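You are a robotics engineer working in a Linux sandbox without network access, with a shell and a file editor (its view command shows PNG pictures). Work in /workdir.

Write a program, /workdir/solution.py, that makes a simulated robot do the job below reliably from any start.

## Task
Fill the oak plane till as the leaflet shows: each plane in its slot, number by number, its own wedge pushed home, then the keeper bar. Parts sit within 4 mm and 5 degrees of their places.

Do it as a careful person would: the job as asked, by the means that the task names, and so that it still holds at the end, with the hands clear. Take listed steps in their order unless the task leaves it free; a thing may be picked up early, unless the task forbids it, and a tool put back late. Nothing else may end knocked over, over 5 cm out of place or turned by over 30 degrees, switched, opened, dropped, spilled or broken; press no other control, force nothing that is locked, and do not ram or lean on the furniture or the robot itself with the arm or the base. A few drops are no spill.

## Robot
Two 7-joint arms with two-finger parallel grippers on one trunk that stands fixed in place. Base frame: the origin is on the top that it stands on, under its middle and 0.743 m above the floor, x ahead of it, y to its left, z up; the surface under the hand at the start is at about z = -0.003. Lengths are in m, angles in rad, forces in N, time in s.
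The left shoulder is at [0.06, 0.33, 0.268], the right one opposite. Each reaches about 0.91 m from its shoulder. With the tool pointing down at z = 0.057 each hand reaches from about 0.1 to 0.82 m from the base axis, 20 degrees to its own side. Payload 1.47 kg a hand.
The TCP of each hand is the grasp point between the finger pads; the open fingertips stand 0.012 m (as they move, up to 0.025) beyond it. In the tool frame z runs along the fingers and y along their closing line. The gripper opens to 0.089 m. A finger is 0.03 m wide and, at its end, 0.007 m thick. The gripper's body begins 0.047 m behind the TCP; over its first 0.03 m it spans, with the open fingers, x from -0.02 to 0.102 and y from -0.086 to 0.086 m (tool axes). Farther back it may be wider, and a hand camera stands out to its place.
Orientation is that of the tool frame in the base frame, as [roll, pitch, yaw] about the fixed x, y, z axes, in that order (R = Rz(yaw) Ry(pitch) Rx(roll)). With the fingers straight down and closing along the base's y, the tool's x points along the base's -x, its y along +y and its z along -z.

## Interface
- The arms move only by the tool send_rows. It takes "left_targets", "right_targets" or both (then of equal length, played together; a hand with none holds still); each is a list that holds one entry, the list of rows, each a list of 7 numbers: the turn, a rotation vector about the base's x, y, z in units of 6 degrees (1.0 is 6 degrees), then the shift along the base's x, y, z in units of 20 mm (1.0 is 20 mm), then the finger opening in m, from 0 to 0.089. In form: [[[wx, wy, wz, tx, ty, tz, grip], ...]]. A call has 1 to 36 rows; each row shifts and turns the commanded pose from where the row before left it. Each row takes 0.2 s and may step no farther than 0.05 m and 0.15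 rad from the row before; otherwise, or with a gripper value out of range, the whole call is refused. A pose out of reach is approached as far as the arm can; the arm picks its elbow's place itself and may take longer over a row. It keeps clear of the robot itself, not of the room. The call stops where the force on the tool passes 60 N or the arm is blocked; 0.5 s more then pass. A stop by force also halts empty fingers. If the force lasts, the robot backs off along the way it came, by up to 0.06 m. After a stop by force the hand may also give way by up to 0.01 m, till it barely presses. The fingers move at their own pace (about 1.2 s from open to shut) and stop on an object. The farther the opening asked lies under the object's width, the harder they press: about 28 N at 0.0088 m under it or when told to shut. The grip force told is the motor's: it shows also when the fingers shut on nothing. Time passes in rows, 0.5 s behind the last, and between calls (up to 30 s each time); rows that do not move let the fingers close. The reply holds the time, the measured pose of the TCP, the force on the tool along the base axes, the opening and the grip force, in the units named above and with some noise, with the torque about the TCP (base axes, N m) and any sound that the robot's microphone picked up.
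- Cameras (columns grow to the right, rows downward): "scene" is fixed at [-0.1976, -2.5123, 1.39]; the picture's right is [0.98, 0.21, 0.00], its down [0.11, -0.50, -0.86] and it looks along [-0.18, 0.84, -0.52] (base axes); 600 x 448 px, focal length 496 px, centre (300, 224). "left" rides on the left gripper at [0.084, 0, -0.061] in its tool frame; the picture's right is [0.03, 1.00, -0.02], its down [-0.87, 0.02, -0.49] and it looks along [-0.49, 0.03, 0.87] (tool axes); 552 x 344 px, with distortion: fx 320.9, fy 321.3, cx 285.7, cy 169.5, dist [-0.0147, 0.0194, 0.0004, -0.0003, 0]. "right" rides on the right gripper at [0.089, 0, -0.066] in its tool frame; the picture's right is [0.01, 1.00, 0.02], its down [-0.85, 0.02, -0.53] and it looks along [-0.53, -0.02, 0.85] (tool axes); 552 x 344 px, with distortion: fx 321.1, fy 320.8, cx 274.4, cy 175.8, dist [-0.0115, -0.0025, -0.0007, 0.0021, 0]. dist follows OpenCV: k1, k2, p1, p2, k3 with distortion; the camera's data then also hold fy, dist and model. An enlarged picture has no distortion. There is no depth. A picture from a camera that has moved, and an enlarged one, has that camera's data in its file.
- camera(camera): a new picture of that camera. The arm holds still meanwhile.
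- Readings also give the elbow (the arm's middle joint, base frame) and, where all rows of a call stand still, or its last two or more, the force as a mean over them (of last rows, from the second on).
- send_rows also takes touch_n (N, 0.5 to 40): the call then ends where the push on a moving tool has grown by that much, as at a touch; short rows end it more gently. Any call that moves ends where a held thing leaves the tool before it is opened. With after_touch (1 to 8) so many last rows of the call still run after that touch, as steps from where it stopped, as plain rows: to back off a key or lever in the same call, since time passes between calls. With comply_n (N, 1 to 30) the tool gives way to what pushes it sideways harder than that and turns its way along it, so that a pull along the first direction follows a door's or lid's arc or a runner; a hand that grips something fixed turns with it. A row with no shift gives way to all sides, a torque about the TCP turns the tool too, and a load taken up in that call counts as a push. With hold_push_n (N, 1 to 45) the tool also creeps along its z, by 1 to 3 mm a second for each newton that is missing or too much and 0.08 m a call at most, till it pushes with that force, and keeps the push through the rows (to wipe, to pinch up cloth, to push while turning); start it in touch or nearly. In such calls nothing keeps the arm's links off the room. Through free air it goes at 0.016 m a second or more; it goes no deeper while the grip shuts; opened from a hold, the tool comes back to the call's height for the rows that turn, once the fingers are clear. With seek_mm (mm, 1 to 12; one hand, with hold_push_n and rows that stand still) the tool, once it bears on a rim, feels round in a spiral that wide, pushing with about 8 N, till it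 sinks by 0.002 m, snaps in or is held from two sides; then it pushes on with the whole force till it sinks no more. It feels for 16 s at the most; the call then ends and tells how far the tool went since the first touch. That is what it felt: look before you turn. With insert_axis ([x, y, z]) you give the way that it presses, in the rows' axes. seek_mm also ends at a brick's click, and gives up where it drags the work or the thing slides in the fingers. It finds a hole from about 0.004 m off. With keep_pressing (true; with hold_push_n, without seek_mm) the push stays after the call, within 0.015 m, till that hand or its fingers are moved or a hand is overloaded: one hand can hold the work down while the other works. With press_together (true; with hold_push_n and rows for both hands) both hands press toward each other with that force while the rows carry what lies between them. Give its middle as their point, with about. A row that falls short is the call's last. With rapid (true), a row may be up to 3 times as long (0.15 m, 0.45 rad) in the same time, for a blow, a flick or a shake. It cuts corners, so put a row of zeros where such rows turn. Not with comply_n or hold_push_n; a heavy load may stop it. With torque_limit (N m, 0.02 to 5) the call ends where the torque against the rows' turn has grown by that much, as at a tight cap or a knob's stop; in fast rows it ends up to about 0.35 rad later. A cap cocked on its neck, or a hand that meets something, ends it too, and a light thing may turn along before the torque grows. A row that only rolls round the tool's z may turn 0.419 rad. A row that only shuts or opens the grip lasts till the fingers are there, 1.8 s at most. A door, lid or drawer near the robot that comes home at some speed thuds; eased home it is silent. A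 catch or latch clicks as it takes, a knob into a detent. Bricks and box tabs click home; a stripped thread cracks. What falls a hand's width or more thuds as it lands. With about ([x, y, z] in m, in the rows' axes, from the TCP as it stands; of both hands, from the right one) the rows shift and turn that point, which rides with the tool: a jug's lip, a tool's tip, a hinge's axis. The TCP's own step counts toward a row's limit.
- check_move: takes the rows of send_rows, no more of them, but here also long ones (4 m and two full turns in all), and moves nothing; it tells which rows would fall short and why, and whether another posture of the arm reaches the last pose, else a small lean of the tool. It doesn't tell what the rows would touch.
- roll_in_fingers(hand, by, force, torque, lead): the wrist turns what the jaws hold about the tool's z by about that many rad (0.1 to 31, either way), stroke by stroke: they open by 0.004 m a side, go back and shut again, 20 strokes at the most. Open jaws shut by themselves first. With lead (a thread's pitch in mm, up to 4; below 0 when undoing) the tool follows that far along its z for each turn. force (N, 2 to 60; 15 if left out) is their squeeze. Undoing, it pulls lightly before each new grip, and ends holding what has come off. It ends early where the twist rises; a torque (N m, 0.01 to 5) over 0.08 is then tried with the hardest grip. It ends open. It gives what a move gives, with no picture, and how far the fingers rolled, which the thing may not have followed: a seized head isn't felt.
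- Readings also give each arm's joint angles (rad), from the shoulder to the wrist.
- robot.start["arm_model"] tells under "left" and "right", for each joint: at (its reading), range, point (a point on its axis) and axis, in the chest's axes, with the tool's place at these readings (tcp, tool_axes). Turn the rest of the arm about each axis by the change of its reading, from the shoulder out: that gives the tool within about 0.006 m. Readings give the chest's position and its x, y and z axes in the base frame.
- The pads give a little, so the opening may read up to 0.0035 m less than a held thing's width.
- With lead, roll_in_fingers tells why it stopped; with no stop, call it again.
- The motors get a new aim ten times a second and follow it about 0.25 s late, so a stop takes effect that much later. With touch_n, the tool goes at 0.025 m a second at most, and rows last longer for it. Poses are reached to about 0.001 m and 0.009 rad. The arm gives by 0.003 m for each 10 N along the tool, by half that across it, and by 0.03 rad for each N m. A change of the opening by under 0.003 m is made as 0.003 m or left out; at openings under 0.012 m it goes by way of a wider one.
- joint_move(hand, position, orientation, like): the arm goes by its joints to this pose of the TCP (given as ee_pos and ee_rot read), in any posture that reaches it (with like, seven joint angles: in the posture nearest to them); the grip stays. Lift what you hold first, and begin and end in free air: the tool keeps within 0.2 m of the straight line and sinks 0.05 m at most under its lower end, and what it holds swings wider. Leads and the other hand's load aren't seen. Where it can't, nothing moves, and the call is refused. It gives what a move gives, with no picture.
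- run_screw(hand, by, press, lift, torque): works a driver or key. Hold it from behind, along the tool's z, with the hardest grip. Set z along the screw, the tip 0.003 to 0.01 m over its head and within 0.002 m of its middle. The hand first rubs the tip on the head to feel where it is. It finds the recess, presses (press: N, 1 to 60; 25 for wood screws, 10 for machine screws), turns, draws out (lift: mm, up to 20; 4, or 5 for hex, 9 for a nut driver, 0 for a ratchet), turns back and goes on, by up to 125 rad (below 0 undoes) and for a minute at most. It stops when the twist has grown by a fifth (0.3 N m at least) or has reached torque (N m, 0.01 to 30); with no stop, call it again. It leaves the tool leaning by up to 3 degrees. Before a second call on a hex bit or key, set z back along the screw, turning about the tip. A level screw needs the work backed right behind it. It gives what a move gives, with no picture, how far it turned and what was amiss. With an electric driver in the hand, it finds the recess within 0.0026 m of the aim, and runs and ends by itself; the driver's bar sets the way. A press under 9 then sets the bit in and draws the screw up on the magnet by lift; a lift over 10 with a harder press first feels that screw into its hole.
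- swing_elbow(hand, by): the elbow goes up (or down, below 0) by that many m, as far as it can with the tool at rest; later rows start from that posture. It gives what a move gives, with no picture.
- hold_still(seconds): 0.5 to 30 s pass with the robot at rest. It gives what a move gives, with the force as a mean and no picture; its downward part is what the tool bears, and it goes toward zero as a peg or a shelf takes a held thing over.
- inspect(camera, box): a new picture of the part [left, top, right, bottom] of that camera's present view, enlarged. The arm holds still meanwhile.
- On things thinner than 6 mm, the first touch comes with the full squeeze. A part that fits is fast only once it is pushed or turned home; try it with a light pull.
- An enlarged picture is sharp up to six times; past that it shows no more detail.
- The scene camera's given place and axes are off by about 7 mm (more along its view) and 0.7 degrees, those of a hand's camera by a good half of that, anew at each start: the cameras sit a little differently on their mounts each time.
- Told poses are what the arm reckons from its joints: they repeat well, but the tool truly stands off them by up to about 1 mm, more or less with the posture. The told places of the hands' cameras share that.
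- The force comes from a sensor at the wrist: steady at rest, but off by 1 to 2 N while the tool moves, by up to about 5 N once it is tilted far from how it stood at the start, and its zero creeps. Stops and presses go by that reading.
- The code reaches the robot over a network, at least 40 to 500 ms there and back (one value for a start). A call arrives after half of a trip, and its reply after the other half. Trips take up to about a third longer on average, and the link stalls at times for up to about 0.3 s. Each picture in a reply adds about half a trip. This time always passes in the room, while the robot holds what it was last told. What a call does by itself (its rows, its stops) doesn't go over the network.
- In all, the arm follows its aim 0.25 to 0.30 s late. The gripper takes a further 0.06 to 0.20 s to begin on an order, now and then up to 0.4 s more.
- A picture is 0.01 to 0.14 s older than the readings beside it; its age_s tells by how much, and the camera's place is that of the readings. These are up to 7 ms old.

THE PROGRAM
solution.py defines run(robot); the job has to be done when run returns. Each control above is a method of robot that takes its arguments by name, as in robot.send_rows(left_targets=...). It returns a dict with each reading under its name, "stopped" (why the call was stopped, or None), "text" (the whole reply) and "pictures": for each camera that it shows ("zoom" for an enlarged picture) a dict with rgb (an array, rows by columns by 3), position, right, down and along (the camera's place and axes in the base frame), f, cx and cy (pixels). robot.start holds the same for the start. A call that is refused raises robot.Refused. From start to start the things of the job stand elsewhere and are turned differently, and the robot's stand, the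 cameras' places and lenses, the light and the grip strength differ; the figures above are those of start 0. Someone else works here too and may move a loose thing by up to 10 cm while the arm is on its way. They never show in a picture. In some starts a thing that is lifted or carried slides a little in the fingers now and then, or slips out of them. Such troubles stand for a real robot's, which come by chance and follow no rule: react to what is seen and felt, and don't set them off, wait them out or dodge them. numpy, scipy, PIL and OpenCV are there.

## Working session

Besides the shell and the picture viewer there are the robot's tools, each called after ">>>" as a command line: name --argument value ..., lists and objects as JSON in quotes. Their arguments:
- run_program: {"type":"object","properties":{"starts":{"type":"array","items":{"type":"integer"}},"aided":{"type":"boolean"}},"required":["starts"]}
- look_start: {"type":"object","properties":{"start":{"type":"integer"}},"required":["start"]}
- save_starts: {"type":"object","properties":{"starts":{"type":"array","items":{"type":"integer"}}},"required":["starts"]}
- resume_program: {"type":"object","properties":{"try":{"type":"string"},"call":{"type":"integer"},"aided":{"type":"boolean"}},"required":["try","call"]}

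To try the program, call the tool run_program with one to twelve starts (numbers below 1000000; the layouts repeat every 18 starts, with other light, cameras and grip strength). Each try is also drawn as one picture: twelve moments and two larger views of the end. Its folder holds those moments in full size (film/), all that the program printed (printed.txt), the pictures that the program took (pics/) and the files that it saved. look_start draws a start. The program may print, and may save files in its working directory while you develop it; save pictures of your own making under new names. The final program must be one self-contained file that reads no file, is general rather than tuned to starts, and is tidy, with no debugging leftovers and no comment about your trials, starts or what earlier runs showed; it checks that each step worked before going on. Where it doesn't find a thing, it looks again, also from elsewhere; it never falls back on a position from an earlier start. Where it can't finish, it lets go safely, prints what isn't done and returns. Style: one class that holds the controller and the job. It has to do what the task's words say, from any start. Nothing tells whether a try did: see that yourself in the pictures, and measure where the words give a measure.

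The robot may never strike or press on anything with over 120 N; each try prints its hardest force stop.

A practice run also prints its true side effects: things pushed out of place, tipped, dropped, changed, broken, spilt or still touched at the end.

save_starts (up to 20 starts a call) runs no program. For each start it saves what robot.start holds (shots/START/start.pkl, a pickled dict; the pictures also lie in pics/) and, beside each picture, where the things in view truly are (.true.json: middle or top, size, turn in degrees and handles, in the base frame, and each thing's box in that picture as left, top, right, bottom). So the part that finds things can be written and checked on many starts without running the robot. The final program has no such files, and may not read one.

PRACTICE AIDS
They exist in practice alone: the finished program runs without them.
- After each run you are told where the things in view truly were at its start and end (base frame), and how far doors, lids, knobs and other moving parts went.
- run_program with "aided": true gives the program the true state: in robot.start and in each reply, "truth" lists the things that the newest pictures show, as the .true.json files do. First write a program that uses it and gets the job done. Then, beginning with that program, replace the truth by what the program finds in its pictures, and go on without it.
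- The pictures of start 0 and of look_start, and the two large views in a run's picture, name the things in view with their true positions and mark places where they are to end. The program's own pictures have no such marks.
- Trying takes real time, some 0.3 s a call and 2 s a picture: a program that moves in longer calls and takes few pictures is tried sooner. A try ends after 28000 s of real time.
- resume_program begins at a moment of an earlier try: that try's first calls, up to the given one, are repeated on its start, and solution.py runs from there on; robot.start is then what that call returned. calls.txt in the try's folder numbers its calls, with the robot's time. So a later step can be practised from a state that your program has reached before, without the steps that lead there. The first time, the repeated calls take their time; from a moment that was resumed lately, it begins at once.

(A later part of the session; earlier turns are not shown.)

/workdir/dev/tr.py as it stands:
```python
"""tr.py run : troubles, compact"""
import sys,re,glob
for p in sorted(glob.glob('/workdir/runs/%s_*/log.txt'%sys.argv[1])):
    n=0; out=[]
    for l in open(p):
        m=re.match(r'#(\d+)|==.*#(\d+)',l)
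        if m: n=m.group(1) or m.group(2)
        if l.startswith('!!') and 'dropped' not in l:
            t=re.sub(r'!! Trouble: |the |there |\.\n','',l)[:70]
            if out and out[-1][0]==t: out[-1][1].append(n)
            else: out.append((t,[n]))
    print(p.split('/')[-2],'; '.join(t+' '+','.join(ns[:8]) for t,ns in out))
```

```bash
cd /workdir && wc -l src/*.py && python3 dev/build.py log && wc -l solution.py && cat dev/build.py && ls runs | tail -20
```

```text
   413 src/a_geometry.py
   263 src/b_pictures.py
   308 src/c_arms.py
   205 src/d_seeing.py
   256 src/e_finding.py
   700 src/f_job.py
  2145 total
2244 lines
2244 solution.py
import glob,sys
s=''.join(open(f).read() for f in sorted(glob.glob('/workdir/src/*.py')))
for f in sys.argv[1:]: s+='\n\n'+open(f'/workdir/dev/{f}.py').read()
open('/workdir/solution.py','w').write(s); compile(s,'solution.py','exec'); print(len(s.splitlines()),'lines')
038_start7
039_start1
040_start1
041_start13
042_start10
042_start13
042_start15
042_start17
042_start2
042_start6
042_start8
043_start19
043_start21
043_start23
043_start24
043_start30
043_start35
044_start30
045_start30
046_start23
```

```bash
cd /workdir && cat src/f_*.py
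```

```text
    # ------------------------------------------------------------ where parts belong and how to hold them

    def places(self, part):
        """The poses in which a part is where the leaflet shows it."""
        if part.kind == "plane":
            return [self.till.pose @ frame(self.unit * np.array([SLOT_X, SLOT_Y[part.index], SLOT_FLOOR]))]
        if part.kind == "keeper":
            seat = self.unit * np.array([PIN[0], 0, POST_TOP])
            return [self.till.pose @ level(seat, yaw * DEG) for yaw in (90, -90)]
        mouth = frame(self.unit * np.array([BED_MOUTH, 0, PLANE_HEIGHT]), turn([0, BED_ANGLE, 0]))
        return [self.planes[part.index].pose @ mouth @ frame([self.unit * (HOME_DEPTH - WEDGE_REACH), 0, 0])]

    def place_like(self, part, pose):
        return min(self.places(part), key=lambda place: abs(place - pose).sum())

    def way_in(self, part):
        """The shift that takes a part from just outside its place into it."""
        if part.kind == "wedge":
            return self.places(part)[0][:3, 0] * (HOME_DEPTH + 5) * self.unit
        return -UP * 30 * self.unit

    def short_of(self, part):
        """How far a part still is from its place, along its way in."""
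        way = self.way_in(part)
        return (apply(self.places(part)[0], part.shape.middle) - self.middle_of(part)) @ way / norm(way)

    def is_in(self, part):
        """Whether a part is in its place."""
        middle, pose = frame(part.shape.middle), self.pose_of(part)
        return self.short_of(part) < 2.5 * MM and close(pose @ middle, self.place_like(part, pose) @ middle, 3.8, 3.5)

    def has_entered(self, part):
        """Whether a part is a wedge with its tip in the mortise."""
        return (part.kind == "wedge" and self.pose_of(part) is not None
                and self.pose_of(part)[:3, 0] @ self.places(part)[0][:3, 0] > 0.95
                and self.distance_to(self.planes[part.index], self.outline_of(part)).min() < -2 * MM)

    def grips(self, part):
        """Ways to hold a part, best first: the tool's pose in its frame, and how little each is liked.

        The roll tells from which side the tool comes. Only a final grip can put the part in; a loose
        one takes a leaning part by its edges, only to set it down.
        """
        grips, slant = [], round(np.arctan2(part.pose[2, 1], part.pose[2, 2]) / DEG)
        for roll, loose in [(roll, False) for roll in FALLEN.rolls] + [(-slant, True)] * (abs(slant) > 10):
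            side = frame(rotation=turn([roll * DEG, 0, 0]))
            points = part.shape.points @ side[:3, :3]
            by = part.kind if part.kind != "wedge" or not roll else "head" if loose or roll == 180 else "blade"
            alongs, depths, leans = GRIPS[by]
            for along, lean, depth, yaw in itertools.product(alongs, leans, depths, (0, np.pi)):
                across = points[abs(points[:, 0] - along * self.unit) < 16 * MM, 1]
                width = across.max() - across.min()
                lowest = max(points[:, 2].max() - depth * self.unit, points[:, 2].min() + 2.5 * MM)
                tip, sine, cosine = fingertip(width), np.sin(lean * DEG), np.cos(lean * DEG)
                position = [along * self.unit - (tip - 12 * MM) * sine, across.min() + width / 2,
                            lowest + (tip - 3 * MM) * cosine + (13 * abs(sine) + 3) * MM]
                pose = side @ frame(position, turn([0, -lean * DEG, 0]) @ pointing(yaw))
                final = not roll and (part.kind != "wedge" or (along < 10 and lean > 0 and yaw > 0))
                grips.append(Record(pose=pose, entry=pose, width=width, opening=min(width + 14 * MM, WIDE_OPEN), along=along, depth=depth * self.unit, roll=roll, what=(along, lean, depth, round(yaw), roll),
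                                    final=final, loose=loose, cost=alongs[along] + depths[depth] + leans[lean] + 3 * loose))
        return sorted(grips, key=lambda grip: grip.cost)

    def lies_raised(self, part):
        return self.outline_of(part)[:, 2].min() > self.top + 4 * MM

    def lies_flat(self, part):
        return np.ptp(self.outline_of(part)[:, 2]) < part.shape.size.min() + 4 * MM

    def entries(self, part, grip):
        """Ways for the fingers to come round a part for a grip, each with how little it is liked.

        Beside something tall they may come askew: the part rights itself as they shut. Where no
        mat was seen they may meet the wedges' rest, and they will if the part lies on that.
        """
        pivot = grip.pose @ frame([0, 0, fingertip(grip.width) - grip.depth / 2])
        shelved = self.lies_raised(part)
        for askew in (0, 4, -4, 8, -8):
            entry = pivot @ frame(rotation=turn(askew * DEG * pivot[0, :3])) @ inverse(pivot) @ grip.pose
            grasp, span = part.pose @ entry, grip.width + 4 * MM
            if grasp[2, 2] < -0.6 and abs(grasp[2, 1]) < 0.75:
                spheres = carried(grasp[None], self.body("left", span))[0]
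                room, low = self.room(spheres, [part]).min(), spheres[:, 2] < self.top + (REST_TOP - 1) * MM
                risky = room > MM and low.any() and not self.bare(spheres[low])
                if room > MM and not (risky and shelved):
                    cost = max(0, 6 - room / MM) / 2.5 + abs(askew) / 3 + 4 * risky
                    yield Record(pose=entry, opening=min(span + min(1.2 * room, 10 * MM), WIDE_OPEN), cost=cost)
                    if not cost:
                        return

    def free_grips(self, part):
        """The grips for which the fingers have room where the part lies, with their entry and opening."""
        free = []
        for grip in self.grips(part):
            entry = min(self.entries(part, grip), key=lambda entry: entry.cost, default=None)
            if entry and (grip.along > 30 or not part.tight):
                tries = sum(close(grip.pose, plan.grip.pose, *like) for plan in part.tried for like in ((4, 5), (15, 25)))
                grip.entry, grip.opening, grip.cost = entry.pose, entry.opening, grip.cost + entry.cost + tries
                free.append(grip)
        return free

    def partners(self, part, grip):
        """The grips, a quarter turn nearer to upright, with which the other hand can take a part over."""
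        first = carried(grip.pose[None], self.body("right", min(grip.width + 8 * MM, WIDE_OPEN)))[0]
        for other in sorted(self.grips(part), key=lambda other: not other.final):
            if abs(other.roll) == abs(grip.roll) - 90 and not other.loose:
                second = carried(other.pose[None], self.body("right", other.opening))[0]
                if (norm(first[:, None, :3] - second[:, :3]) - first[:, None, 3] - second[:, 3]).min() > 8 * MM:
                    yield other

    def reachable_place(self, hand, part, grip):
        """A place of the part into which this hand can put it with this grip, and the wrist's angle there."""
        body, found = self.body(hand, grip.width + 6 * MM), []
        for place in self.places(part) if grip.final else ():
            inside, outside = (self.stance(hand, pose @ grip.pose, body, [part])
                               for pose in (place, self.hovering(part, place)))
            if inside and outside:
                found.append(Record(place=place, wrist=inside.joints[6]))
        return min(found, key=lambda option: abs(option.wrist), default=None)

    def hovering(self, part, place):
        """Where a part waits before it goes into a place."""
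        return moved(place, HOVER * UP - self.way_in(part))

    def way_on(self, hand, joints, part, grip, target=None):
        """Whether an arm that takes a part can lift it and carry it on: level to its place, else over its own side."""
        loaded = self.body(hand, grip.width, part, inverse(grip.pose))
        lift = self.line(hand, joints, moved(self.chain(hand, joints)[0], LIFT * UP), loaded, [part])
        goal = frame([0.4, 0.8 * self.arms[hand].point[0, 1], self.top + 0.22], pointing(np.pi))
        if target:
            goal = self.hovering(part, target.place) @ grip.pose
        legs = lift and self.route(hand, lift.joints, goal, loaded, part)
        return legs and not (target and any(leg.curve is None for leg in legs))

    def pick_options(self, hand, part, grips, direct):
        """The grips that a hand can reach and go on with, about best first, each with its cost and the way to it.

        The tool should stand upright at the part's place or, if it is to set the part down, where that lies.
        """
        stand = self.places(part)[0] if direct else part.pose
        for cost, grip in sorted(((grip.cost + norm(lean_and_yaw(stand @ grip.pose)[0]) / (10 * DEG), grip)
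                                  for grip in grips), key=lambda pair: pair[0]):
            grasp, body = part.pose @ grip.entry, self.body(hand, grip.opening)
            there = self.stance(hand, grasp, body, [part])
            target = there and direct and self.reachable_place(hand, part, grip)
            if not there or (direct and not target):
                continue
            if grip.roll and not grip.loose and not any(self.partners(part, grip)):
                continue
            with self.supposing(hand, there.joints):
                hold = next(self.holds_on_rest(other_hand(hand), part), None) if part.tight else None
            if part.tight and not hold:
                continue
            legs = self.route(hand, self.joints(hand), moved(grasp, 0.1 * way_out(grasp)), body)
            last = legs and self.line(hand, legs[-1].joints, grasp, body, [part])
            if last and last.room.min() > 0 and self.way_on(hand, last.joints, part, grip, target):
                twist = abs(target.wrist - there.joints[6]) if direct else 0
                yield Record(hand=hand, grip=grip, legs=legs, cost=cost + 0.3 * twist, hold=hold)

    def plan_pick(self, part):
        """A hand, a grip and the way to it, or None; if possible one with which the part can go straight in."""
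        near, grips = self.nearest_hand(self.middle_of(part)), self.free_grips(part)
        dislikes = {hand: (hand != near) + 0.8 * sum(plan.hand == hand for plan in part.tried) for hand in HANDS}
        for direct, hand in sorted(itertools.product((True, False), HANDS), key=lambda way: dislikes[way[1]] - 2 * way[0]):
            suited = [grip for grip in grips if grip.final or not direct]
            if suited:
                self.park(other_hand(hand))
            options = list(itertools.islice(self.pick_options(hand, part, suited, direct), 3))
            if options:
                return min(options, key=lambda option: option.cost)
        return None

    # ------------------------------------------------------------ picking up and letting go

    def shifts(self, part):
        """Free shifts of a part along the top, short ones first; lengthwise only, if it could topple."""
        points = self.outline_of(part)
        least = min(self.room(as_spheres(points), [part]).min(), 0) - 2 * MM
        for distance, quarter in itertools.product((0.04, 0.08, 0.13, 0.2), range(4) if self.lies_flat(part) else (0, 2)):
            for veer in (0, 6, -6):
                way = turn((heading(part.pose) + (90 * quarter + veer) * DEG) * UP)[:, 0]
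                path = points + np.linspace(0, distance, 12)[:, None, None] * way
                front = path[-1][points @ way > (points @ way).max() - 5 * MM]
                if self.room(as_spheres(np.vstack(path)), [part]).min() > least and self.bare(front[::5] + 0.01 * way):
                    yield distance * way
                    break

    def strokes(self, part, way):
        """Where the fingers begin to shift a part, their opening, and whether they bear on it or push from behind.

        Beside something tall the tool leans aside, and the fingertips keep within the part's outline.
        """
        points, middle, across = self.outline_of(part), self.middle_of(part), np.cross(UP, way)
        top = points[points[:, 2] > points[:, 2].max() - 2.5 * MM]
        behind = middle + ((points - middle) @ way).min() * way - 0.01 * way
        if self.lies_flat(part):
            behind[2] -= 0.3 * np.ptp(points[:, 2])
        kinds = [(False, -15)] if self.bare(behind[None]) else []
        if self.lies_flat(part) and not self.lies_raised(part):
            kinds += [(True, 0), (True, 30)]
        for aside, (bears, ahead), yaw in itertools.product((0, 20, -20, 35, -35), kinds, (0, 180, 90, -90)):
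            opening = 0 if bears or aside or yaw % 180 else np.clip(0.7 * np.ptp(points @ across) - 0.025, 0, 0.06)
            rotation = turn(DEG * (ahead * across - aside * way)) @ pointing(np.arctan2(way[1], way[0]) + yaw * DEG)
            tips, side = finger_shape(opening).points @ rotation.T, np.sign(aside) * across
            position = -tips[tips[:, 2] < tips[:, 2].min() + 0.5 * MM].mean(0)
            if bears:
                position += top.mean(0) + 0.25 * np.ptp(top @ way) * way
            else:
                position += behind - ((tips + position) @ way).max() * way
            position += max((points @ side).min() + 2 * MM - ((tips + position) @ side).min(), 0) * side
            yield frame(position, rotation), opening, bears

    def stroke_for(self, hand, part, shift):
        """The first stroke with which a hand can make a shift without touching anything else, or None."""
        self.park(other_hand(hand))
        for start, opening, bears in self.strokes(part, shift / norm(shift)):
            body = self.body(hand, opening)
            ready = self.stance(hand, start, body, [part])
            along = ready and self.line(hand, ready.joints, moved(start, shift), body, [part])
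            if not along or along.room.min() < 2 * MM:
                continue
            low = np.vstack(carried(between(start, along.goal, 0.01), body))[:, :3]
            low = low[(low[:, 2] < self.top + REST_TOP * MM) & (self.distance_to(part, low) > 8 * MM)]
            if (bears or self.bare(low)) and self.route(hand, self.joints(hand), moved(start, 0.03 * UP), body):
                return start, opening, bears
        return None

    def shove(self, part):
        """Pushes or drags a part that the fingers can't get round to where they can."""
        lying = part.pose
        for shift, hand in itertools.product(list(self.shifts(part)), HANDS):
            stroke = self.stroke_for(hand, part, shift)
            with imagining([part], moved(lying, shift)):
                if not stroke or not self.plan_pick(part):
                    continue
            start, opening, bears = stroke
            self.park(other_hand(hand))
            self.set_fingers(hand, opening)
            if self.go(hand, moved(start, 0.03 * UP)):
                touched = self.glide(hand, moved(start, -0.01 * bears * UP), 0.002, touch_n=4)
                if bears and touched:
                    self.glide(hand, moved(self.aims[hand], -14 * GIVE * UP), 0.002)
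                if bears == bool(touched):
< truncated lines 244-410 >
...r, part, grip):
            self.park(taker)
            self.set_fingers(taker, other.opening)
            grasp = pose @ other.pose
            if self.go(giver, pose @ inverse(part.in_hand)) and self.go(taker, moved(grasp, 0.08 * way_out(grasp))):
                self.measure_in_hand(giver, [self.shoot(hand, self.outline_of(part)) for hand in HANDS])
                self.close_on(taker, part, other)
                self.let_go(giver)
                self.park(giver)
                return taker, other
        raise RuntimeError(f"the hands can't meet to turn the {part.name}")

    def free_spots(self, hand, part, margin):
        """Upright poses of a part on bare mat, with a margin around it, those handiest for this arm first."""
        handy = (np.array([0.42, self.arms[hand].point[0, 1]]) + self.middle_of(part)[:2]) / 2
        grid = sorted(itertools.product(np.arange(0.18, 0.66, 0.04), np.arange(-0.6, 0.7, 0.04)),
                      key=lambda spot: norm(spot - handy))
        around = np.array(list(itertools.product(np.linspace(-0.5, 0.5, 9), (-0.5, 0, 0.5), (0,))))
        around = around * (part.shape.size + 2 * margin)
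        yaws = sorted(np.arange(-180, 180, 30) * DEG, key=lambda yaw: abs(wrap(yaw - heading(self.pose_of(part)))))
        for spot, yaw in itertools.product(grid, yaws):
            pose = level([*spot, self.top], yaw)
            points = apply(pose, around)
            if self.room(as_spheres(points + 0.01 * UP), [part]).min() > 0.012 and self.bare(points):
                yield pose @ frame(part.shape.middle * [-1, -1, 0])

    def set_down(self, hand):
        """Puts the held part on the mat, if possible where this hand can take it anew with a good grip."""
        part = self.held[hand]
        self.park(other_hand(hand))
        body, grip = self.body(hand, min(self.gap(hand) + 8 * MM, WIDE_OPEN)), inverse(part.in_hand)
        wanted = [good for good in self.grips(part)
                  if good.final and not good.cost and (self.places(part)[0] @ good.pose)[2, 2] < -0.96]
        roll = np.arctan2(-grip[1, 2], -grip[2, 2]) / DEG
        face, = self.rests(part, Record(rolls=(roll,), pitches=(0,), heights=(0,)))
        for margin, choosy in ((0.04, True), (0.015, True), (0.04, False), (0.015, False)):
            for upright in self.free_spots(hand, part, margin):
                pose = moved(upright, -self.top * UP) @ frame([0, -face[1, :3] @ part.shape.middle, 0]) @ face
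                with imagining([part], upright):
                    suits = (self.stance(hand, pose @ grip, body, [part])
                             and (not choosy or any(self.pick_options(hand, part, wanted, True))))
                if suits and self.go(hand, moved(pose @ grip, 0.045 * UP)):
                    self.glide(hand, moved(pose @ grip, -0.01 * UP), 0.004, touch_n=6)
                    self.let_go(hand)
                    part.pose = pose
                    if 10 < roll % 90 < 80:
                        self.forget(part)
                    return
        raise RuntimeError(f"there is no place to set the {part.name} down")

    def fetch(self, part):
        """Brings a part over its place with a grip that can put it in; gives the hand that holds it."""
        for attempt in range(3):
            if part.pose is None:
                self.find_again(part, attempt)
            plan = self.pick(part)
            hand, grip = plan.hand, plan.grip
            while grip.roll and not grip.loose:
                hand, grip = self.hand_over(hand, grip)
            target = self.reachable_place(hand, part, grip)
            over = target and self.hovering(part, target.place) @ inverse(part.in_hand)
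            if target and any(self.go(hand, moved(over, extra * UP)) for extra in (0, -0.009, 0.013)):
                return hand
            self.set_down(hand)
        raise RuntimeError(f"no grip on the {part.name} leads to its place")

    # ------------------------------------------------------------ putting in

    def watch(self, hand, part):
        """Aims a free hand's camera at a part's place from that hand's side."""
        distance, aside, tilt = VIEWS[part.kind]
        point = apply(self.places(part)[0], part.shape.middle) - self.way_in(part) / 2
        side = np.sign(self.arms[hand].point[0, 1])
        self.aim_camera(hand, point, distance, heading(self.till.pose) / DEG - side * (90 + aside), tilt)

    def shoot_place(self, hand, part):
        points = apply(self.places(part)[0], part.shape.points)
        if self.held[hand] is None:
            points = np.vstack([points, points - self.way_in(part) + HOVER * UP])
        return self.shoot(hand, points, 0.02)

    def measure_place(self, part, views):
        """Measures the till anew, for a wedge also its plane, and ties the views to what was measured."""
        holder = self.planes[part.index] if part.kind == "wedge" else self.till
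        self.measure(self.till, views, (2, 2, 0.2, 0, 0, 0.5))
        if holder is not self.till:
            self.measure(holder, views, (1, 0.4, 0.1, 0, 0, 0.2))
        for view in views:
            self.register(view, holder)

    def sight(self, hand, part):
        """Measures a held part against its place with both cameras, and gives that place."""
        views = [self.shoot_place(side, part) for side in HANDS]
        self.measure_place(part, views)
        self.measure_in_hand(hand, views)
        return self.place_like(part, self.pose_of(part))

    def seat(self, hand, part):
        """Lowers a plane or the keeper into its place; where it catches, tries a little to the side."""
        way = self.way_in(part)
        for along, across in ((0, 0), (0, 0), (2.5, 0), (-2.5, 0), (0, 2), (0, -2)):
            goal = self.sight(hand, part) @ frame([along * MM, across * MM, 0]) @ inverse(part.in_hand)
            self.glide(hand, moved(goal, -way), touch_n=8)
            self.glide(hand, moved(goal, 0.2 * way), 0.004, touch_n=8)
            if self.short_of(part) > 4 * MM:
                self.sight(hand, part)
            if self.short_of(part) < 4 * MM:
                return
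            self.move(hand, moved(goal, -1.3 * way))
        raise RuntimeError(f"the {part.name} won't go into its place")

    def enter(self, hand, wedge):
        """Feels a wedge's tip into the mortise: once in, it slides on or holds against a light pull.

        Gives the tool's pose at which the wedge will be home.
        """
        def line_up(across, off_bed):
            place = self.sight(hand, wedge) @ frame([0, across * MM, 0])
            home = place @ inverse(wedge.in_hand)
            goal = moved(home, off_bed * MM * place[:3, 2] - self.way_in(wedge))
            self.send(hand, [*between(self.aims[hand], goal, 0.012)[1:], goal, goal, goal])
            return home, goal, place[:3, 0]

        line_up(0, 4.5)
        for offsets in ((0, 4.5), (1.3, 4.5), (-1.3, 4.5), (0, 7.5), (0, 1.5), (2.6, 4.5), (-2.6, 4.5)):
            home, outside, axis = line_up(*offsets)
            unloaded, inside = self.force(hand), moved(outside, 0.3 * (home - outside)[:3, 3])
            stopped = self.glide(hand, inside, 0.0015, touch_n=6)
            if stopped and self.has_entered(wedge):
                stopped = self.glide(hand, inside, 0.0015, touch_n=14)
            if not stopped:
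                with suppress(RuntimeError):
                    self.sight(hand, wedge)
                    if self.has_entered(wedge):
                        return home
            for back in (moved(self.aims[hand], -0.004 * axis), moved(outside, 0.003 * UP)):
                stuck = self.send(hand, [*between(self.aims[hand], back, 0.004)[1:], back, back, back], touch_n=12)
                if stuck or (self.force(hand) - unloaded) @ axis > 1:
                    return home
        raise RuntimeError(f"the {wedge.name} won't enter its mortise")

    def push(self, hand, wedge, home, limit, step):
        """Pushes a wedge down its bed in stages, until it stands firm at the tool's pose home or at a limit (N).

        The arm bends aside under the load, which would cant and jam the wedge. So a stage goes little
        farther than the last one got, and steers back to the bed with a side force that suits the load.
        """
        axis, *sides = self.places(wedge)[0][:3, :3].T
        command, bend, sliding = self.aims[hand], np.zeros(3), 0.0
        for _ in range(40):
            tool, force = self.tool(hand), self.force(hand)
            away = (tool - home)[:3, 3]
            short, load = -away @ axis, max(-force @ axis, 0)
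            sliding = load if short > 3 * MM else sliding
            if short < -4 * MM or load > np.clip(sliding + 8, 18, limit):
                break
            least, most = (GIVE * (sides @ force + share * max(load, 16)) for share in (-0.25, 0.25))
            bend += np.clip((0, -MM) - sides @ away, least, most) @ sides
            step = np.clip(min(step, short - 4 * MM, (limit - load) * 3 * GIVE), 2 * MM, 15 * MM)
            self.aims[hand], command = command, moved(home, ((command - home)[:3, 3] @ axis + step) * axis + bend)
            if self.glide(hand, command, 0.002, touch_n=min(limit + 5 - load, 40)):
                command = moved(self.tool(hand), -self.force(hand) * GIVE)
                break
            step = (self.tool(hand) - tool)[:3, 3] @ axis + 3 * MM
        self.aims[hand] = command
        self.glide(hand, self.tool(hand), 0.004)

    def press(self, hand, wedge):
        """Presses a tight wedge home with the shut fingers on its head; tells whether the hand got at it."""
        place = self.places(wedge)[0] @ frame([0, 0, -MM])
        axis, head = place[:3, 0], np.array([0, 0, HEAD_RADIUS * self.unit])
        self.set_fingers(hand, 0)
        for lean, yaw in itertools.product((20, 10, 0), (np.pi, 0)):
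            rotation = place[:3, :3] @ turn([0, -BED_ANGLE - lean * DEG, 0]) @ pointing(yaw)
            touching, home = (frame(apply(pose, head) - rotation[:, 2] * (fingertip(0) + head[2]), rotation)
                              for pose in (wedge.pose, place))
            if self.stance(hand, home, self.body(hand, 0), [wedge]) and self.go(hand, moved(touching, -0.012 * axis)):
                self.glide(hand, moved(touching, 0.004 * axis), 0.002, touch_n=4)
                self.push(hand, wedge, home, 52, 3 * MM)
                self.glide(hand, moved(self.aims[hand], 0.015 * (UP - axis)))
                return True
        return False

    def inspect_place(self, hand, part):
        """Takes a part's pose from a picture of its place if it is there or on its way in, else forgets it."""
        view = self.shoot_place(hand, part)
        self.measure_place(part, [view])
        place, way, found = self.places(part)[0], self.way_in(part), None
        shares, cants, spread = SEATINGS[part.kind]
        tip = frame([WEDGE_REACH * self.unit, 0, 0])
        for cant in cants:
            canted = place @ tip @ frame(rotation=turn([0, cant * DEG, 0])) @ inverse(tip)
            fits = [self.fit(part, moved(canted, -share * way), [view], spread, place @ frame(part.shape.middle))
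                    for share in shares]
            found = max(filter(None, (found, *fits)), key=lambda fit: fit.share)
            if found.share > SURE:
                break
        if found.share < (SEEN[part.kind] if close(found.pose, place, 4, 4) else LIKELY):
            self.forget(part)
        elif part.kind == "plane" and self.faces_back(part, found.pose, [view]):
            part.pose = found.pose @ ABOUT
        else:
            part.pose = found.pose

    def put_in(self, part):
        """Fetches a part and puts it into its place while the other hand watches."""
        hand = self.fetch(part)
        self.watch(other_hand(hand), part)
        if part.kind == "wedge":
            self.push(hand, part, self.enter(hand, part), 36, 15 * MM)
        else:
            self.seat(hand, part)
        self.let_go(hand)
        self.inspect_place(other_hand(hand), part)

    def install(self, part, attempt):
        """Brings a part into its place, and sees that it sits there."""
        if part.pose is None:
            self.find_again(part, attempt)
        if not self.is_in(part) and not self.has_entered(part):
            self.put_in(part)
        for hand in HANDS[::(-1) ** attempt]:
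            if self.has_entered(part) and (self.short_of(part) > 1.5 * MM or not self.is_in(part)):
                self.park(other_hand(hand))
                if self.press(hand, part):
                    self.watch(hand, part)
                    self.inspect_place(hand, part)
        if part.pose is None or not self.is_in(part):
            self.forget(part)
            raise RuntimeError(f"the {part.name} doesn't sit in its place")
        if part.kind == "plane":
            part.pose = self.places(part)[0]
        part.done = True

    # ------------------------------------------------------------ the job

    def empty_hands(self):
        for hand in HANDS:
            if self.held[hand]:
                self.set_down(hand)
            elif not self.openings[hand]:
                self.let_go(hand)

    def persist(self, step):
        """Tries a step until it works, each time with empty hands."""
        for attempt in range(ATTEMPTS):
            try:
                self.empty_hands()
                if attempt > 2:
                    self.stand_clear(attempt)
                step(attempt)
                return True
            except (RuntimeError, self.robot.Refused) as trouble:
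                print(f"Trouble: {trouble}.")
        return False

    def missing(self):
        return [part for part in self.parts if not part.done]

    def install_next(self, attempt):
        if self.till.near is not None:
            self.find_till_again(attempt)
        for part in self.missing()[:1]:
            self.install(part, attempt)
            if not self.missing():
                self.check_till()

    def stand_clear(self, attempt):
        for hand in HANDS[::(-1) ** attempt]:
            self.park(hand)

    def lower_and_let_go(self):
        """The last resort for a part that finds no place: lowers it until it is borne."""
        for hand in filter(self.held.get, HANDS):
            with suppress(RuntimeError, self.robot.Refused):
                self.glide(hand, moved(self.aims[hand], -CEILING * UP), touch_n=6)
                self.let_go(hand)

    def run(self):
        going = self.persist(self.survey)
        for _ in range(2 * len(self.parts)):
            going = going and self.missing() and self.persist(self.install_next)
        if not self.persist(self.stand_clear):
            self.lower_and_let_go()
            self.persist(self.stand_clear)
        names = [part.name for part in self.missing()]
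        print("Not in place: " + ", ".join(names) + "." if names else "The till is filled.")


def run(robot):
    TillFiller(robot).run()
```

>>> run_program --starts '[48,41,31,53,20,22]'

```text
start 48: the program ran to its end; ended at 657 s after 373 calls; force stops 0; side effects: none; picture: runs/047_start48/film.png
truly, at the start (base frame, m): black plane middle [0.236, 0.474, 0.03], turned 178.0 degrees; black wedge middle [0.339, -0.196, 0.015], turned 179.0 degrees; orange plane middle [0.247, 0.531, 0.03], turned 168.0 degrees; orange wedge middle [0.341, -0.061, 0.015], turned 179.0 degrees; cream plane middle [0.377, 0.656, 0.03], turned -21.0 degrees; cream wedge middle [0.34, -0.106, 0.015], turned 179.0 degrees; red plane middle [0.284, 0.311, 0.03], turned 177.0 degrees; red wedge middle [0.338, -0.241, 0.015], turned 179.0 degrees; brown plane middle [0.372, 0.401, 0.03], turned 16.0 degrees; brown wedge middle [0.339, -0.151, 0.015], turned 179.0 degrees; keeper bar middle [0.363, -0.342, 0.002], turned 20.0 degrees; leaflet middle [0.571, 0.066, 0.127], turned -92.0 degrees; oak plane till middle [0.324, 0.125, 0.053], turned -92.0 degrees; wedge rest middle [0.337, -0.151, 0.002], turned -91.0 degrees
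truly, at the end (base frame, m): black plane middle [0.332, 0.237, 0.052], turned 178.0 degrees; black wedge middle [0.32, 0.238, 0.091], turned 178.0 degrees; orange plane middle [0.33, 0.192, 0.052], turned 178.0 degrees; orange wedge middle [0.319, 0.192, 0.091], turned 179.0 degrees; cream plane middle [0.329, 0.141, 0.052], turned 178.0 degrees; cream wedge middle [0.317, 0.142, 0.091], turned 178.0 degrees; red plane middle [0.328, 0.085, 0.052], turned 179.0 degrees; red wedge middle [0.316, 0.085, 0.091], turned 179.0 degrees; brown plane middle [0.326, 0.024, 0.052], turned 179.0 degrees; brown wedge middle [0.314, 0.024, 0.091], turned 179.0 degrees; keeper bar middle [0.398, 0.124, 0.095], turned -92.0 degrees
#373 The till is filled.
calls 373 clock 657

start 41: the program ran to its end; ended at 1428 s after 494 calls; force stops 0; side effects: none; picture: runs/047_start41/film.png
truly, at the start (base frame, m): black plane middle [0.275, 0.498, 0.035], turned 169.0 degrees; black wedge middle [0.33, -0.309, 0.019], turned -177.0 degrees; orange plane middle [0.278, 0.201, 0.035], turned 173.0 degrees; orange wedge middle [0.425, -0.261, 0.011], turned 92.0 degrees; cream plane middle [0.303, 0.358, 0.035], turned 178.0 degrees; cream wedge middle [0.467, -0.367, 0.011], turned 164.0 degrees; red plane middle [0.37, 0.417, 0.035], turned -177.0 degrees; red wedge middle [0.328, -0.268, 0.019], turned -177.0 degrees; brown plane middle [0.328, 0.288, 0.035], turned 178.0 degrees; brown wedge middle [0.326, -0.227, 0.019], turned -177.0 degrees; keeper bar middle [0.257, -0.546, 0.006], turned -179.0 degrees; leaflet middle [0.596, 0.011, 0.131], turned -91.0 degrees; oak plane till middle [0.309, 0.007, 0.059], turned -87.0 degrees; wedge rest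 middle [0.325, -0.268, 0.005], turned -87.0 degrees
truly, at the end (base frame, m): black plane middle [0.308, 0.124, 0.058], turned -177.0 degrees; black wedge middle [0.296, 0.124, 0.099], turned -178.0 degrees; orange plane middle [0.311, 0.076, 0.058], turned -177.0 degrees; orange wedge middle [0.298, 0.076, 0.099], turned -177.0 degrees; cream plane middle [0.313, 0.023, 0.058], turned -177.0 degrees; cream wedge middle [0.301, 0.022, 0.1], turned -178.0 degrees; red plane middle [0.316, -0.036, 0.058], turned -177.0 degrees; red wedge middle [0.304, -0.036, 0.099], turned -178.0 degrees; brown plane middle [0.319, -0.1, 0.058], turned -177.0 degrees; brown wedge middle [0.307, -0.1, 0.099], turned -177.0 degrees; keeper bar middle [0.387, 0.011, 0.103], turned 93.0 degrees
#290 Trouble: the red wedge sticks in its rest.
#393 Trouble: the brown wedge sticks in its rest.
#494 The till is filled.
calls 494 clock 1427

start 31: the program ran to its end; ended at 1319 s after 534 calls; force stops 0; side effects: none; picture: runs/047_start31/film.png
truly, at the start (base frame, m): black plane middle [0.366, 0.309, 0.03], turned 173.0 degrees; orange plane middle [0.283, 0.202, 0.03], turned 170.0 degrees; cream plane middle [0.329, 0.5, 0.03], turned -132.0 degrees; cream wedge middle [0.421, -0.357, 0.005], turned 81.0 degrees; red plane middle [0.361, 0.379, 0.03], turned -173.0 degrees; brown plane middle [0.384, 0.255, 0.03], turned 173.0 degrees; keeper bar middle [0.402, -0.525, 0.001], turned -164.0 degrees; leaflet middle [0.612, -0.004, 0.126], turned -97.0 degrees; oak plane till middle [0.335, -0.014, 0.053], turned -95.0 degrees
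truly, at the end (base frame, m): black plane middle [0.349, 0.102, 0.052], turned 176.0 degrees; black wedge middle [0.336, 0.103, 0.093], turned 176.0 degrees; orange plane middle [0.345, 0.054, 0.052], turned 175.0 degrees; orange wedge middle [0.332, 0.055, 0.093], turned 175.0 degrees; cream plane middle [0.34, 0.002, 0.052], turned 175.0 degrees; cream wedge middle [0.328, 0.003, 0.093], turned 175.0 degrees; red plane middle [0.336, -0.057, 0.052], turned 175.0 degrees; red wedge middle [0.323, -0.056, 0.093], turned 176.0 degrees; brown plane middle [0.328, -0.119, 0.052], turned 175.0 degrees; brown wedge middle [0.316, -0.118, 0.093], turned 176.0 degrees; keeper bar middle [0.411, -0.02, 0.097], turned 85.0 degrees
truly, parts that move: flat brown box inner wall turns from 90 (shut) to 0 (open) degrees: -0 at the start, -0 to -0 on the way, -0 at the end
#358 Trouble: the brown wedge sticks in its rest.
#385 Trouble: the brown wedge slipped out of the right hand.
#452 Trouble: the brown wedge slipped out of the left hand.
#534 The till is filled.
calls 534 clock 1319

start 53: the program ran to its end; ended at 925 s after 440 calls; force stops 0; side effects: none; picture: runs/047_start53/film.png
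truly, at the start (base frame, m): black plane middle [0.337, 0.261, 0.027], turned -8.0 degrees; black wedge middle [0.427, -0.314, 0.003], turned -144.0 degrees; orange plane middle [0.253, 0.496, 0.027], turned -140.0 degrees; orange wedge middle [0.275, -0.184, 0.012], turned 174.0 degrees; cream plane middle [0.373, 0.385, 0.027], turned 175.0 degrees; cream wedge middle [0.257, -0.359, 0.012], turned 174.0 degrees; red plane middle [0.33, 0.181, 0.027], turned -6.0 degrees; red wedge middle [0.266, -0.272, 0.012], turned 174.0 degrees; brown plane middle [0.317, 0.317, 0.027], turned -12.0 degrees; brown wedge middle [0.271, -0.228, 0.012], turned 174.0 degrees; keeper bar middle [0.235, -0.482, -0.001], turned 19.0 degrees; leaflet middle [0.558, -0.015, 0.124], turned -92.0 degrees; oak plane till middle [0.289, 0.002, 0.049], turned -96.0 degrees
truly, at the end (base frame, m): black plane middle [0.305, 0.113, 0.048], turned 174.0 degrees; black wedge middle [0.293, 0.114, 0.088], turned 174.0 degrees; orange plane middle [0.3, 0.068, 0.048], turned 174.0 degrees; orange wedge middle [0.288, 0.069, 0.088], turned 174.0 degrees; cream plane middle [0.295, 0.017, 0.048], turned 174.0 degrees; cream wedge middle [0.283, 0.019, 0.088], turned 174.0 degrees; red plane middle [0.289, -0.039, 0.048], turned 174.0 degrees; red wedge middle [0.277, -0.038, 0.088], turned 174.0 degrees; brown plane middle [0.283, -0.099, 0.048], turned 174.0 degrees; brown wedge middle [0.271, -0.098, 0.088], turned 175.0 degrees; keeper bar middle [0.362, -0.005, 0.092], turned -96.0 degrees
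truly, parts that move: flat brown box inner wall turns from 90 (shut) to 0 (open) degrees: -0 at the start, -0 to -0 on the way, -0 at the end
#293 Trouble: the red wedge slipped out of the right hand.
#440 The till is filled.
calls 440 clock 925

start 20: the program ran to its end; ended at 643 s after 378 calls; force stops 0; side effects: none; picture: runs/047_start20/film.png
truly, at the start (base frame, m): black plane middle [0.209, 0.568, 0.031], turned 27.0 degrees; black wedge middle [0.464, -0.181, 0.01], turned 83.0 degrees; orange plane middle [0.314, 0.324, 0.031], turned 14.0 degrees; orange wedge middle [0.303, -0.107, 0.018], turned 179.0 degrees; cream plane middle [0.324, 0.458, 0.031], turned -178.0 degrees; cream wedge middle [0.3, -0.282, 0.018], turned 179.0 degrees; red plane middle [0.276, 0.243, 0.031], turned 15.0 degrees; red wedge middle [0.301, -0.195, 0.018], turned 179.0 degrees; brown plane middle [0.323, 0.397, 0.031], turned 178.0 degrees; brown wedge middle [0.302, -0.151, 0.018], turned 179.0 degrees; keeper bar middle [0.26, -0.468, 0.005], turned 170.0 degrees; leaflet middle [0.564, 0.154, 0.132], turned -76.0 degrees; oak plane till middle [0.321, 0.072, 0.051], turned -84.0 degrees; wedge rest middle [0.299, -0.194, 0.006], turned -91.0 degrees
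truly, at the end (base frame, m): black plane middle [0.314, 0.172, 0.05], turned -174.0 degrees; black wedge middle [0.303, 0.171, 0.085], turned -174.0 degrees; orange plane middle [0.317, 0.132, 0.05], turned -174.0 degrees; orange wedge middle [0.307, 0.13, 0.085], turned -174.0 degrees; cream plane middle [0.324, 0.086, 0.05], turned -174.0 degrees; cream wedge middle [0.313, 0.085, 0.085], turned -174.0 degrees; red plane middle [0.329, 0.036, 0.05], turned -174.0 degrees; red wedge middle [0.318, 0.035, 0.085], turned -174.0 degrees; brown plane middle [0.335, -0.019, 0.05], turned -174.0 degrees; brown wedge middle [0.325, -0.02, 0.085], turned -174.0 degrees; keeper bar middle [0.387, 0.08, 0.089], turned -84.0 degrees
truly, parts that move: flat brown box inner wall turns from 90 (shut) to 0 (open) degrees: -0 at the start, -0 to -0 on the way, -0 at the end; flat brown box wall top turns from 90 (shut) to 0 (open) degrees: -0 at the start, -0 to -0 on the way, -0 at the end
#378 The till is filled.
calls 378 clock 643

start 22: the program ran to its end; ended at 764 s after 363 calls; force stops 0; side effects: none; picture: runs/047_start22/film.png
truly, at the start (base frame, m): black plane middle [0.321, 0.365, 0.026], turned -4.0 degrees; black wedge middle [0.227, -0.14, 0.012], turned 14.0 degrees; orange plane middle [0.409, 0.663, 0.026], turned -144.0 degrees; orange wedge middle [0.197, -0.017, 0.012], turned 14.0 degrees; cream plane middle [0.43, 0.474, 0.026], turned -10.0 degrees; cream wedge middle [0.237, -0.181, 0.012], turned 14.0 degrees; red plane middle [0.36, 0.556, 0.026], turned 173.0 degrees; red wedge middle [0.439, -0.126, 0.005], turned 94.0 degrees; brown plane middle [0.274, 0.449, 0.026], turned 163.0 degrees; brown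 wedge middle [0.207, -0.058, 0.012], turned 14.0 degrees; keeper bar middle [0.465, -0.332, 0.0], turned -142.0 degrees; oak plane till middle [0.344, 0.184, 0.048], turned -95.0 degrees; leaflet middle [0.596, 0.209, 0.126], turned -89.0 degrees; wedge rest middle [0.215, -0.098, 0.0], turned -76.0 degrees
truly, at the end (base frame, m): black plane middle [0.357, 0.288, 0.047], turned 175.0 degrees; black wedge middle [0.346, 0.289, 0.084], turned 175.0 degrees; orange plane middle [0.353, 0.246, 0.047], turned 175.0 degrees; orange wedge middle [0.342, 0.246, 0.084], turned 176.0 degrees; cream plane middle [0.35, 0.198, 0.047], turned 176.0 degrees; cream wedge middle [0.339, 0.199, 0.084], turned 175.0 degrees; red plane middle [0.345, 0.146, 0.047], turned 176.0 degrees; red wedge middle [0.334, 0.147, 0.084], turned 176.0 degrees; brown plane middle [0.341, 0.089, 0.047], turned 175.0 degrees; brown wedge middle [0.33, 0.091, 0.084], turned 175.0 degrees; keeper bar middle [0.414, 0.178, 0.088], turned -95.0 degrees
truly, parts that move: flat brown box inner wall turns from 90 (shut) to 0 (open) degrees: -0 at the start, -0 to -0 on the way, -0 at the end
#363 The till is filled.
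calls 363 clock 764
```

```bash
cd /workdir && ls runs | tail -8 && ls runs/047_start31 && python3 dev/tr.py 047
```

```text
045_start30
046_start23
047_start20
047_start22
047_start31
047_start41
047_start48
047_start53
c0033.pkl
calls.txt
f0053_black_plane.pkl
f0064_black_plane.pkl
f0064_oak_till.pkl
f0069_black_plane.pkl
f0069_oak_till.pkl
f0074_orange_plane.pkl
f0085_oak_till.pkl
f0085_orange_plane.pkl
f0090_oak_till.pkl
f0090_orange_plane.pkl
f0094_cream_plane.pkl
f0106_cream_plane.pkl
f0106_oak_till.pkl
f0111_cream_plane.pkl
f0111_oak_till.pkl
f0115_red_plane.pkl
f0126_oak_till.pkl
f0126_red_plane.pkl
f0131_oak_till.pkl
f0131_red_plane.pkl
f0135_brown_plane.pkl
f0146_brown_plane.pkl
f0146_oak_till.pkl
f0151_brown_plane.pkl
f0151_oak_till.pkl
f0157_black_wedge.pkl
f0171_black_wedge.pkl
f0183_black_plane.pkl
f0183_black_wedge.pkl
f0183_oak_till.pkl
f0186_black_plane.pkl
f0186_black_wedge.pkl
f0186_oak_till.pkl
f0190_black_plane.pkl
f0190_black_wedge.pkl
f0190_oak_till.pkl
f0204_black_plane.pkl
f0204_black_wedge.pkl
f0204_oak_till.pkl
f0210_orange_wedge.pkl
f0224_orange_wedge.pkl
f0235_oak_till.pkl
f0235_orange_plane.pkl
f0235_orange_wedge.pkl
f0238_oak_till.pkl
f0238_orange_plane.pkl
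f0238_orange_wedge.pkl
f0243_oak_till.pkl
f0243_orange_plane.pkl
f0243_orange_wedge.pkl
f0256_oak_till.pkl
f0256_orange_plane.pkl
f0256_orange_wedge.pkl
f0261_cream_wedge.pkl
f0272_cream_plane.pkl
f0272_cream_wedge.pkl
f0272_oak_till.pkl
f0275_cream_plane.pkl
f0275_cream_wedge.pkl
f0275_oak_till.pkl
f0280_cream_plane.pkl
f0280_cream_wedge.pkl
f0280_oak_till.pkl
f0293_cream_plane.pkl
f0293_cream_wedge.pkl
f0293_oak_till.pkl
f0299_red_wedge.pkl
f0313_red_wedge.pkl
f0324_oak_till.pkl
f0324_red_plane.pkl
f0324_red_wedge.pkl
f0327_oak_till.pkl
f0327_red_plane.pkl
f0327_red_wedge.pkl
f0331_oak_till.pkl
f0331_red_plane.pkl
f0331_red_wedge.pkl
f0345_oak_till.pkl
f0345_red_plane.pkl
f0345_red_wedge.pkl
f0351_brown_wedge.pkl
f0361_brown_wedge.pkl
f0395_brown_plane.pkl
f0395_brown_wedge.pkl
f0395_oak_till.pkl
f0425_brown_wedge.pkl
f0472_brown_wedge.pkl
f0485_brown_plane.pkl
f0485_brown_wedge.pkl
f0485_oak_till.pkl
f0488_brown_plane.pkl
f0488_brown_wedge.pkl
f0488_oak_till.pkl
f0492_brown_plane.pkl
f0492_brown_wedge.pkl
f0492_oak_till.pkl
f0506_brown_plane.pkl
f0506_brown_wedge.pkl
f0506_oak_till.pkl
f0511_oak_keeper.pkl
f0521_oak_keeper.pkl
f0521_oak_till.pkl
f0526_oak_keeper.pkl
f0526_oak_till.pkl
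f0533_oak_till.pkl
film
film.png
log.txt
o0020.pkl
o0412.pkl
pics
printed.txt
s0048.pkl
s0069.pkl
s0090.pkl
s0111.pkl
s0131.pkl
s0151.pkl
s0204.pkl
s0256.pkl
s0293.pkl
s0345.pkl
s0358.pkl
s0389.pkl
s0459.pkl
s0506.pkl
solution.py
start.pkl
v0033_black_plane.pkl
v0033_black_wedge.pkl
v0048_black_wedge.pkl
v0412_fallen_brown_wedge.pkl
v0421_fallen_brown_wedge.pkl
v0468_fallen_brown_wedge.pkl
047_start20 !! The till is filled 378
047_start22 !! The till is filled 363
047_start31 brown wedge sticks in its rest 358; brown wedge slipped out of right hand 385; brown wedge slipped out of left hand 452; !! The till is filled 534
047_start41 red wedge sticks in its rest 290; brown wedge sticks in its rest 393; !! The till is filled 494
047_start48 !! The till is filled 373
047_start53 red wedge slipped out of right hand 293; !! The till is filled 440
```

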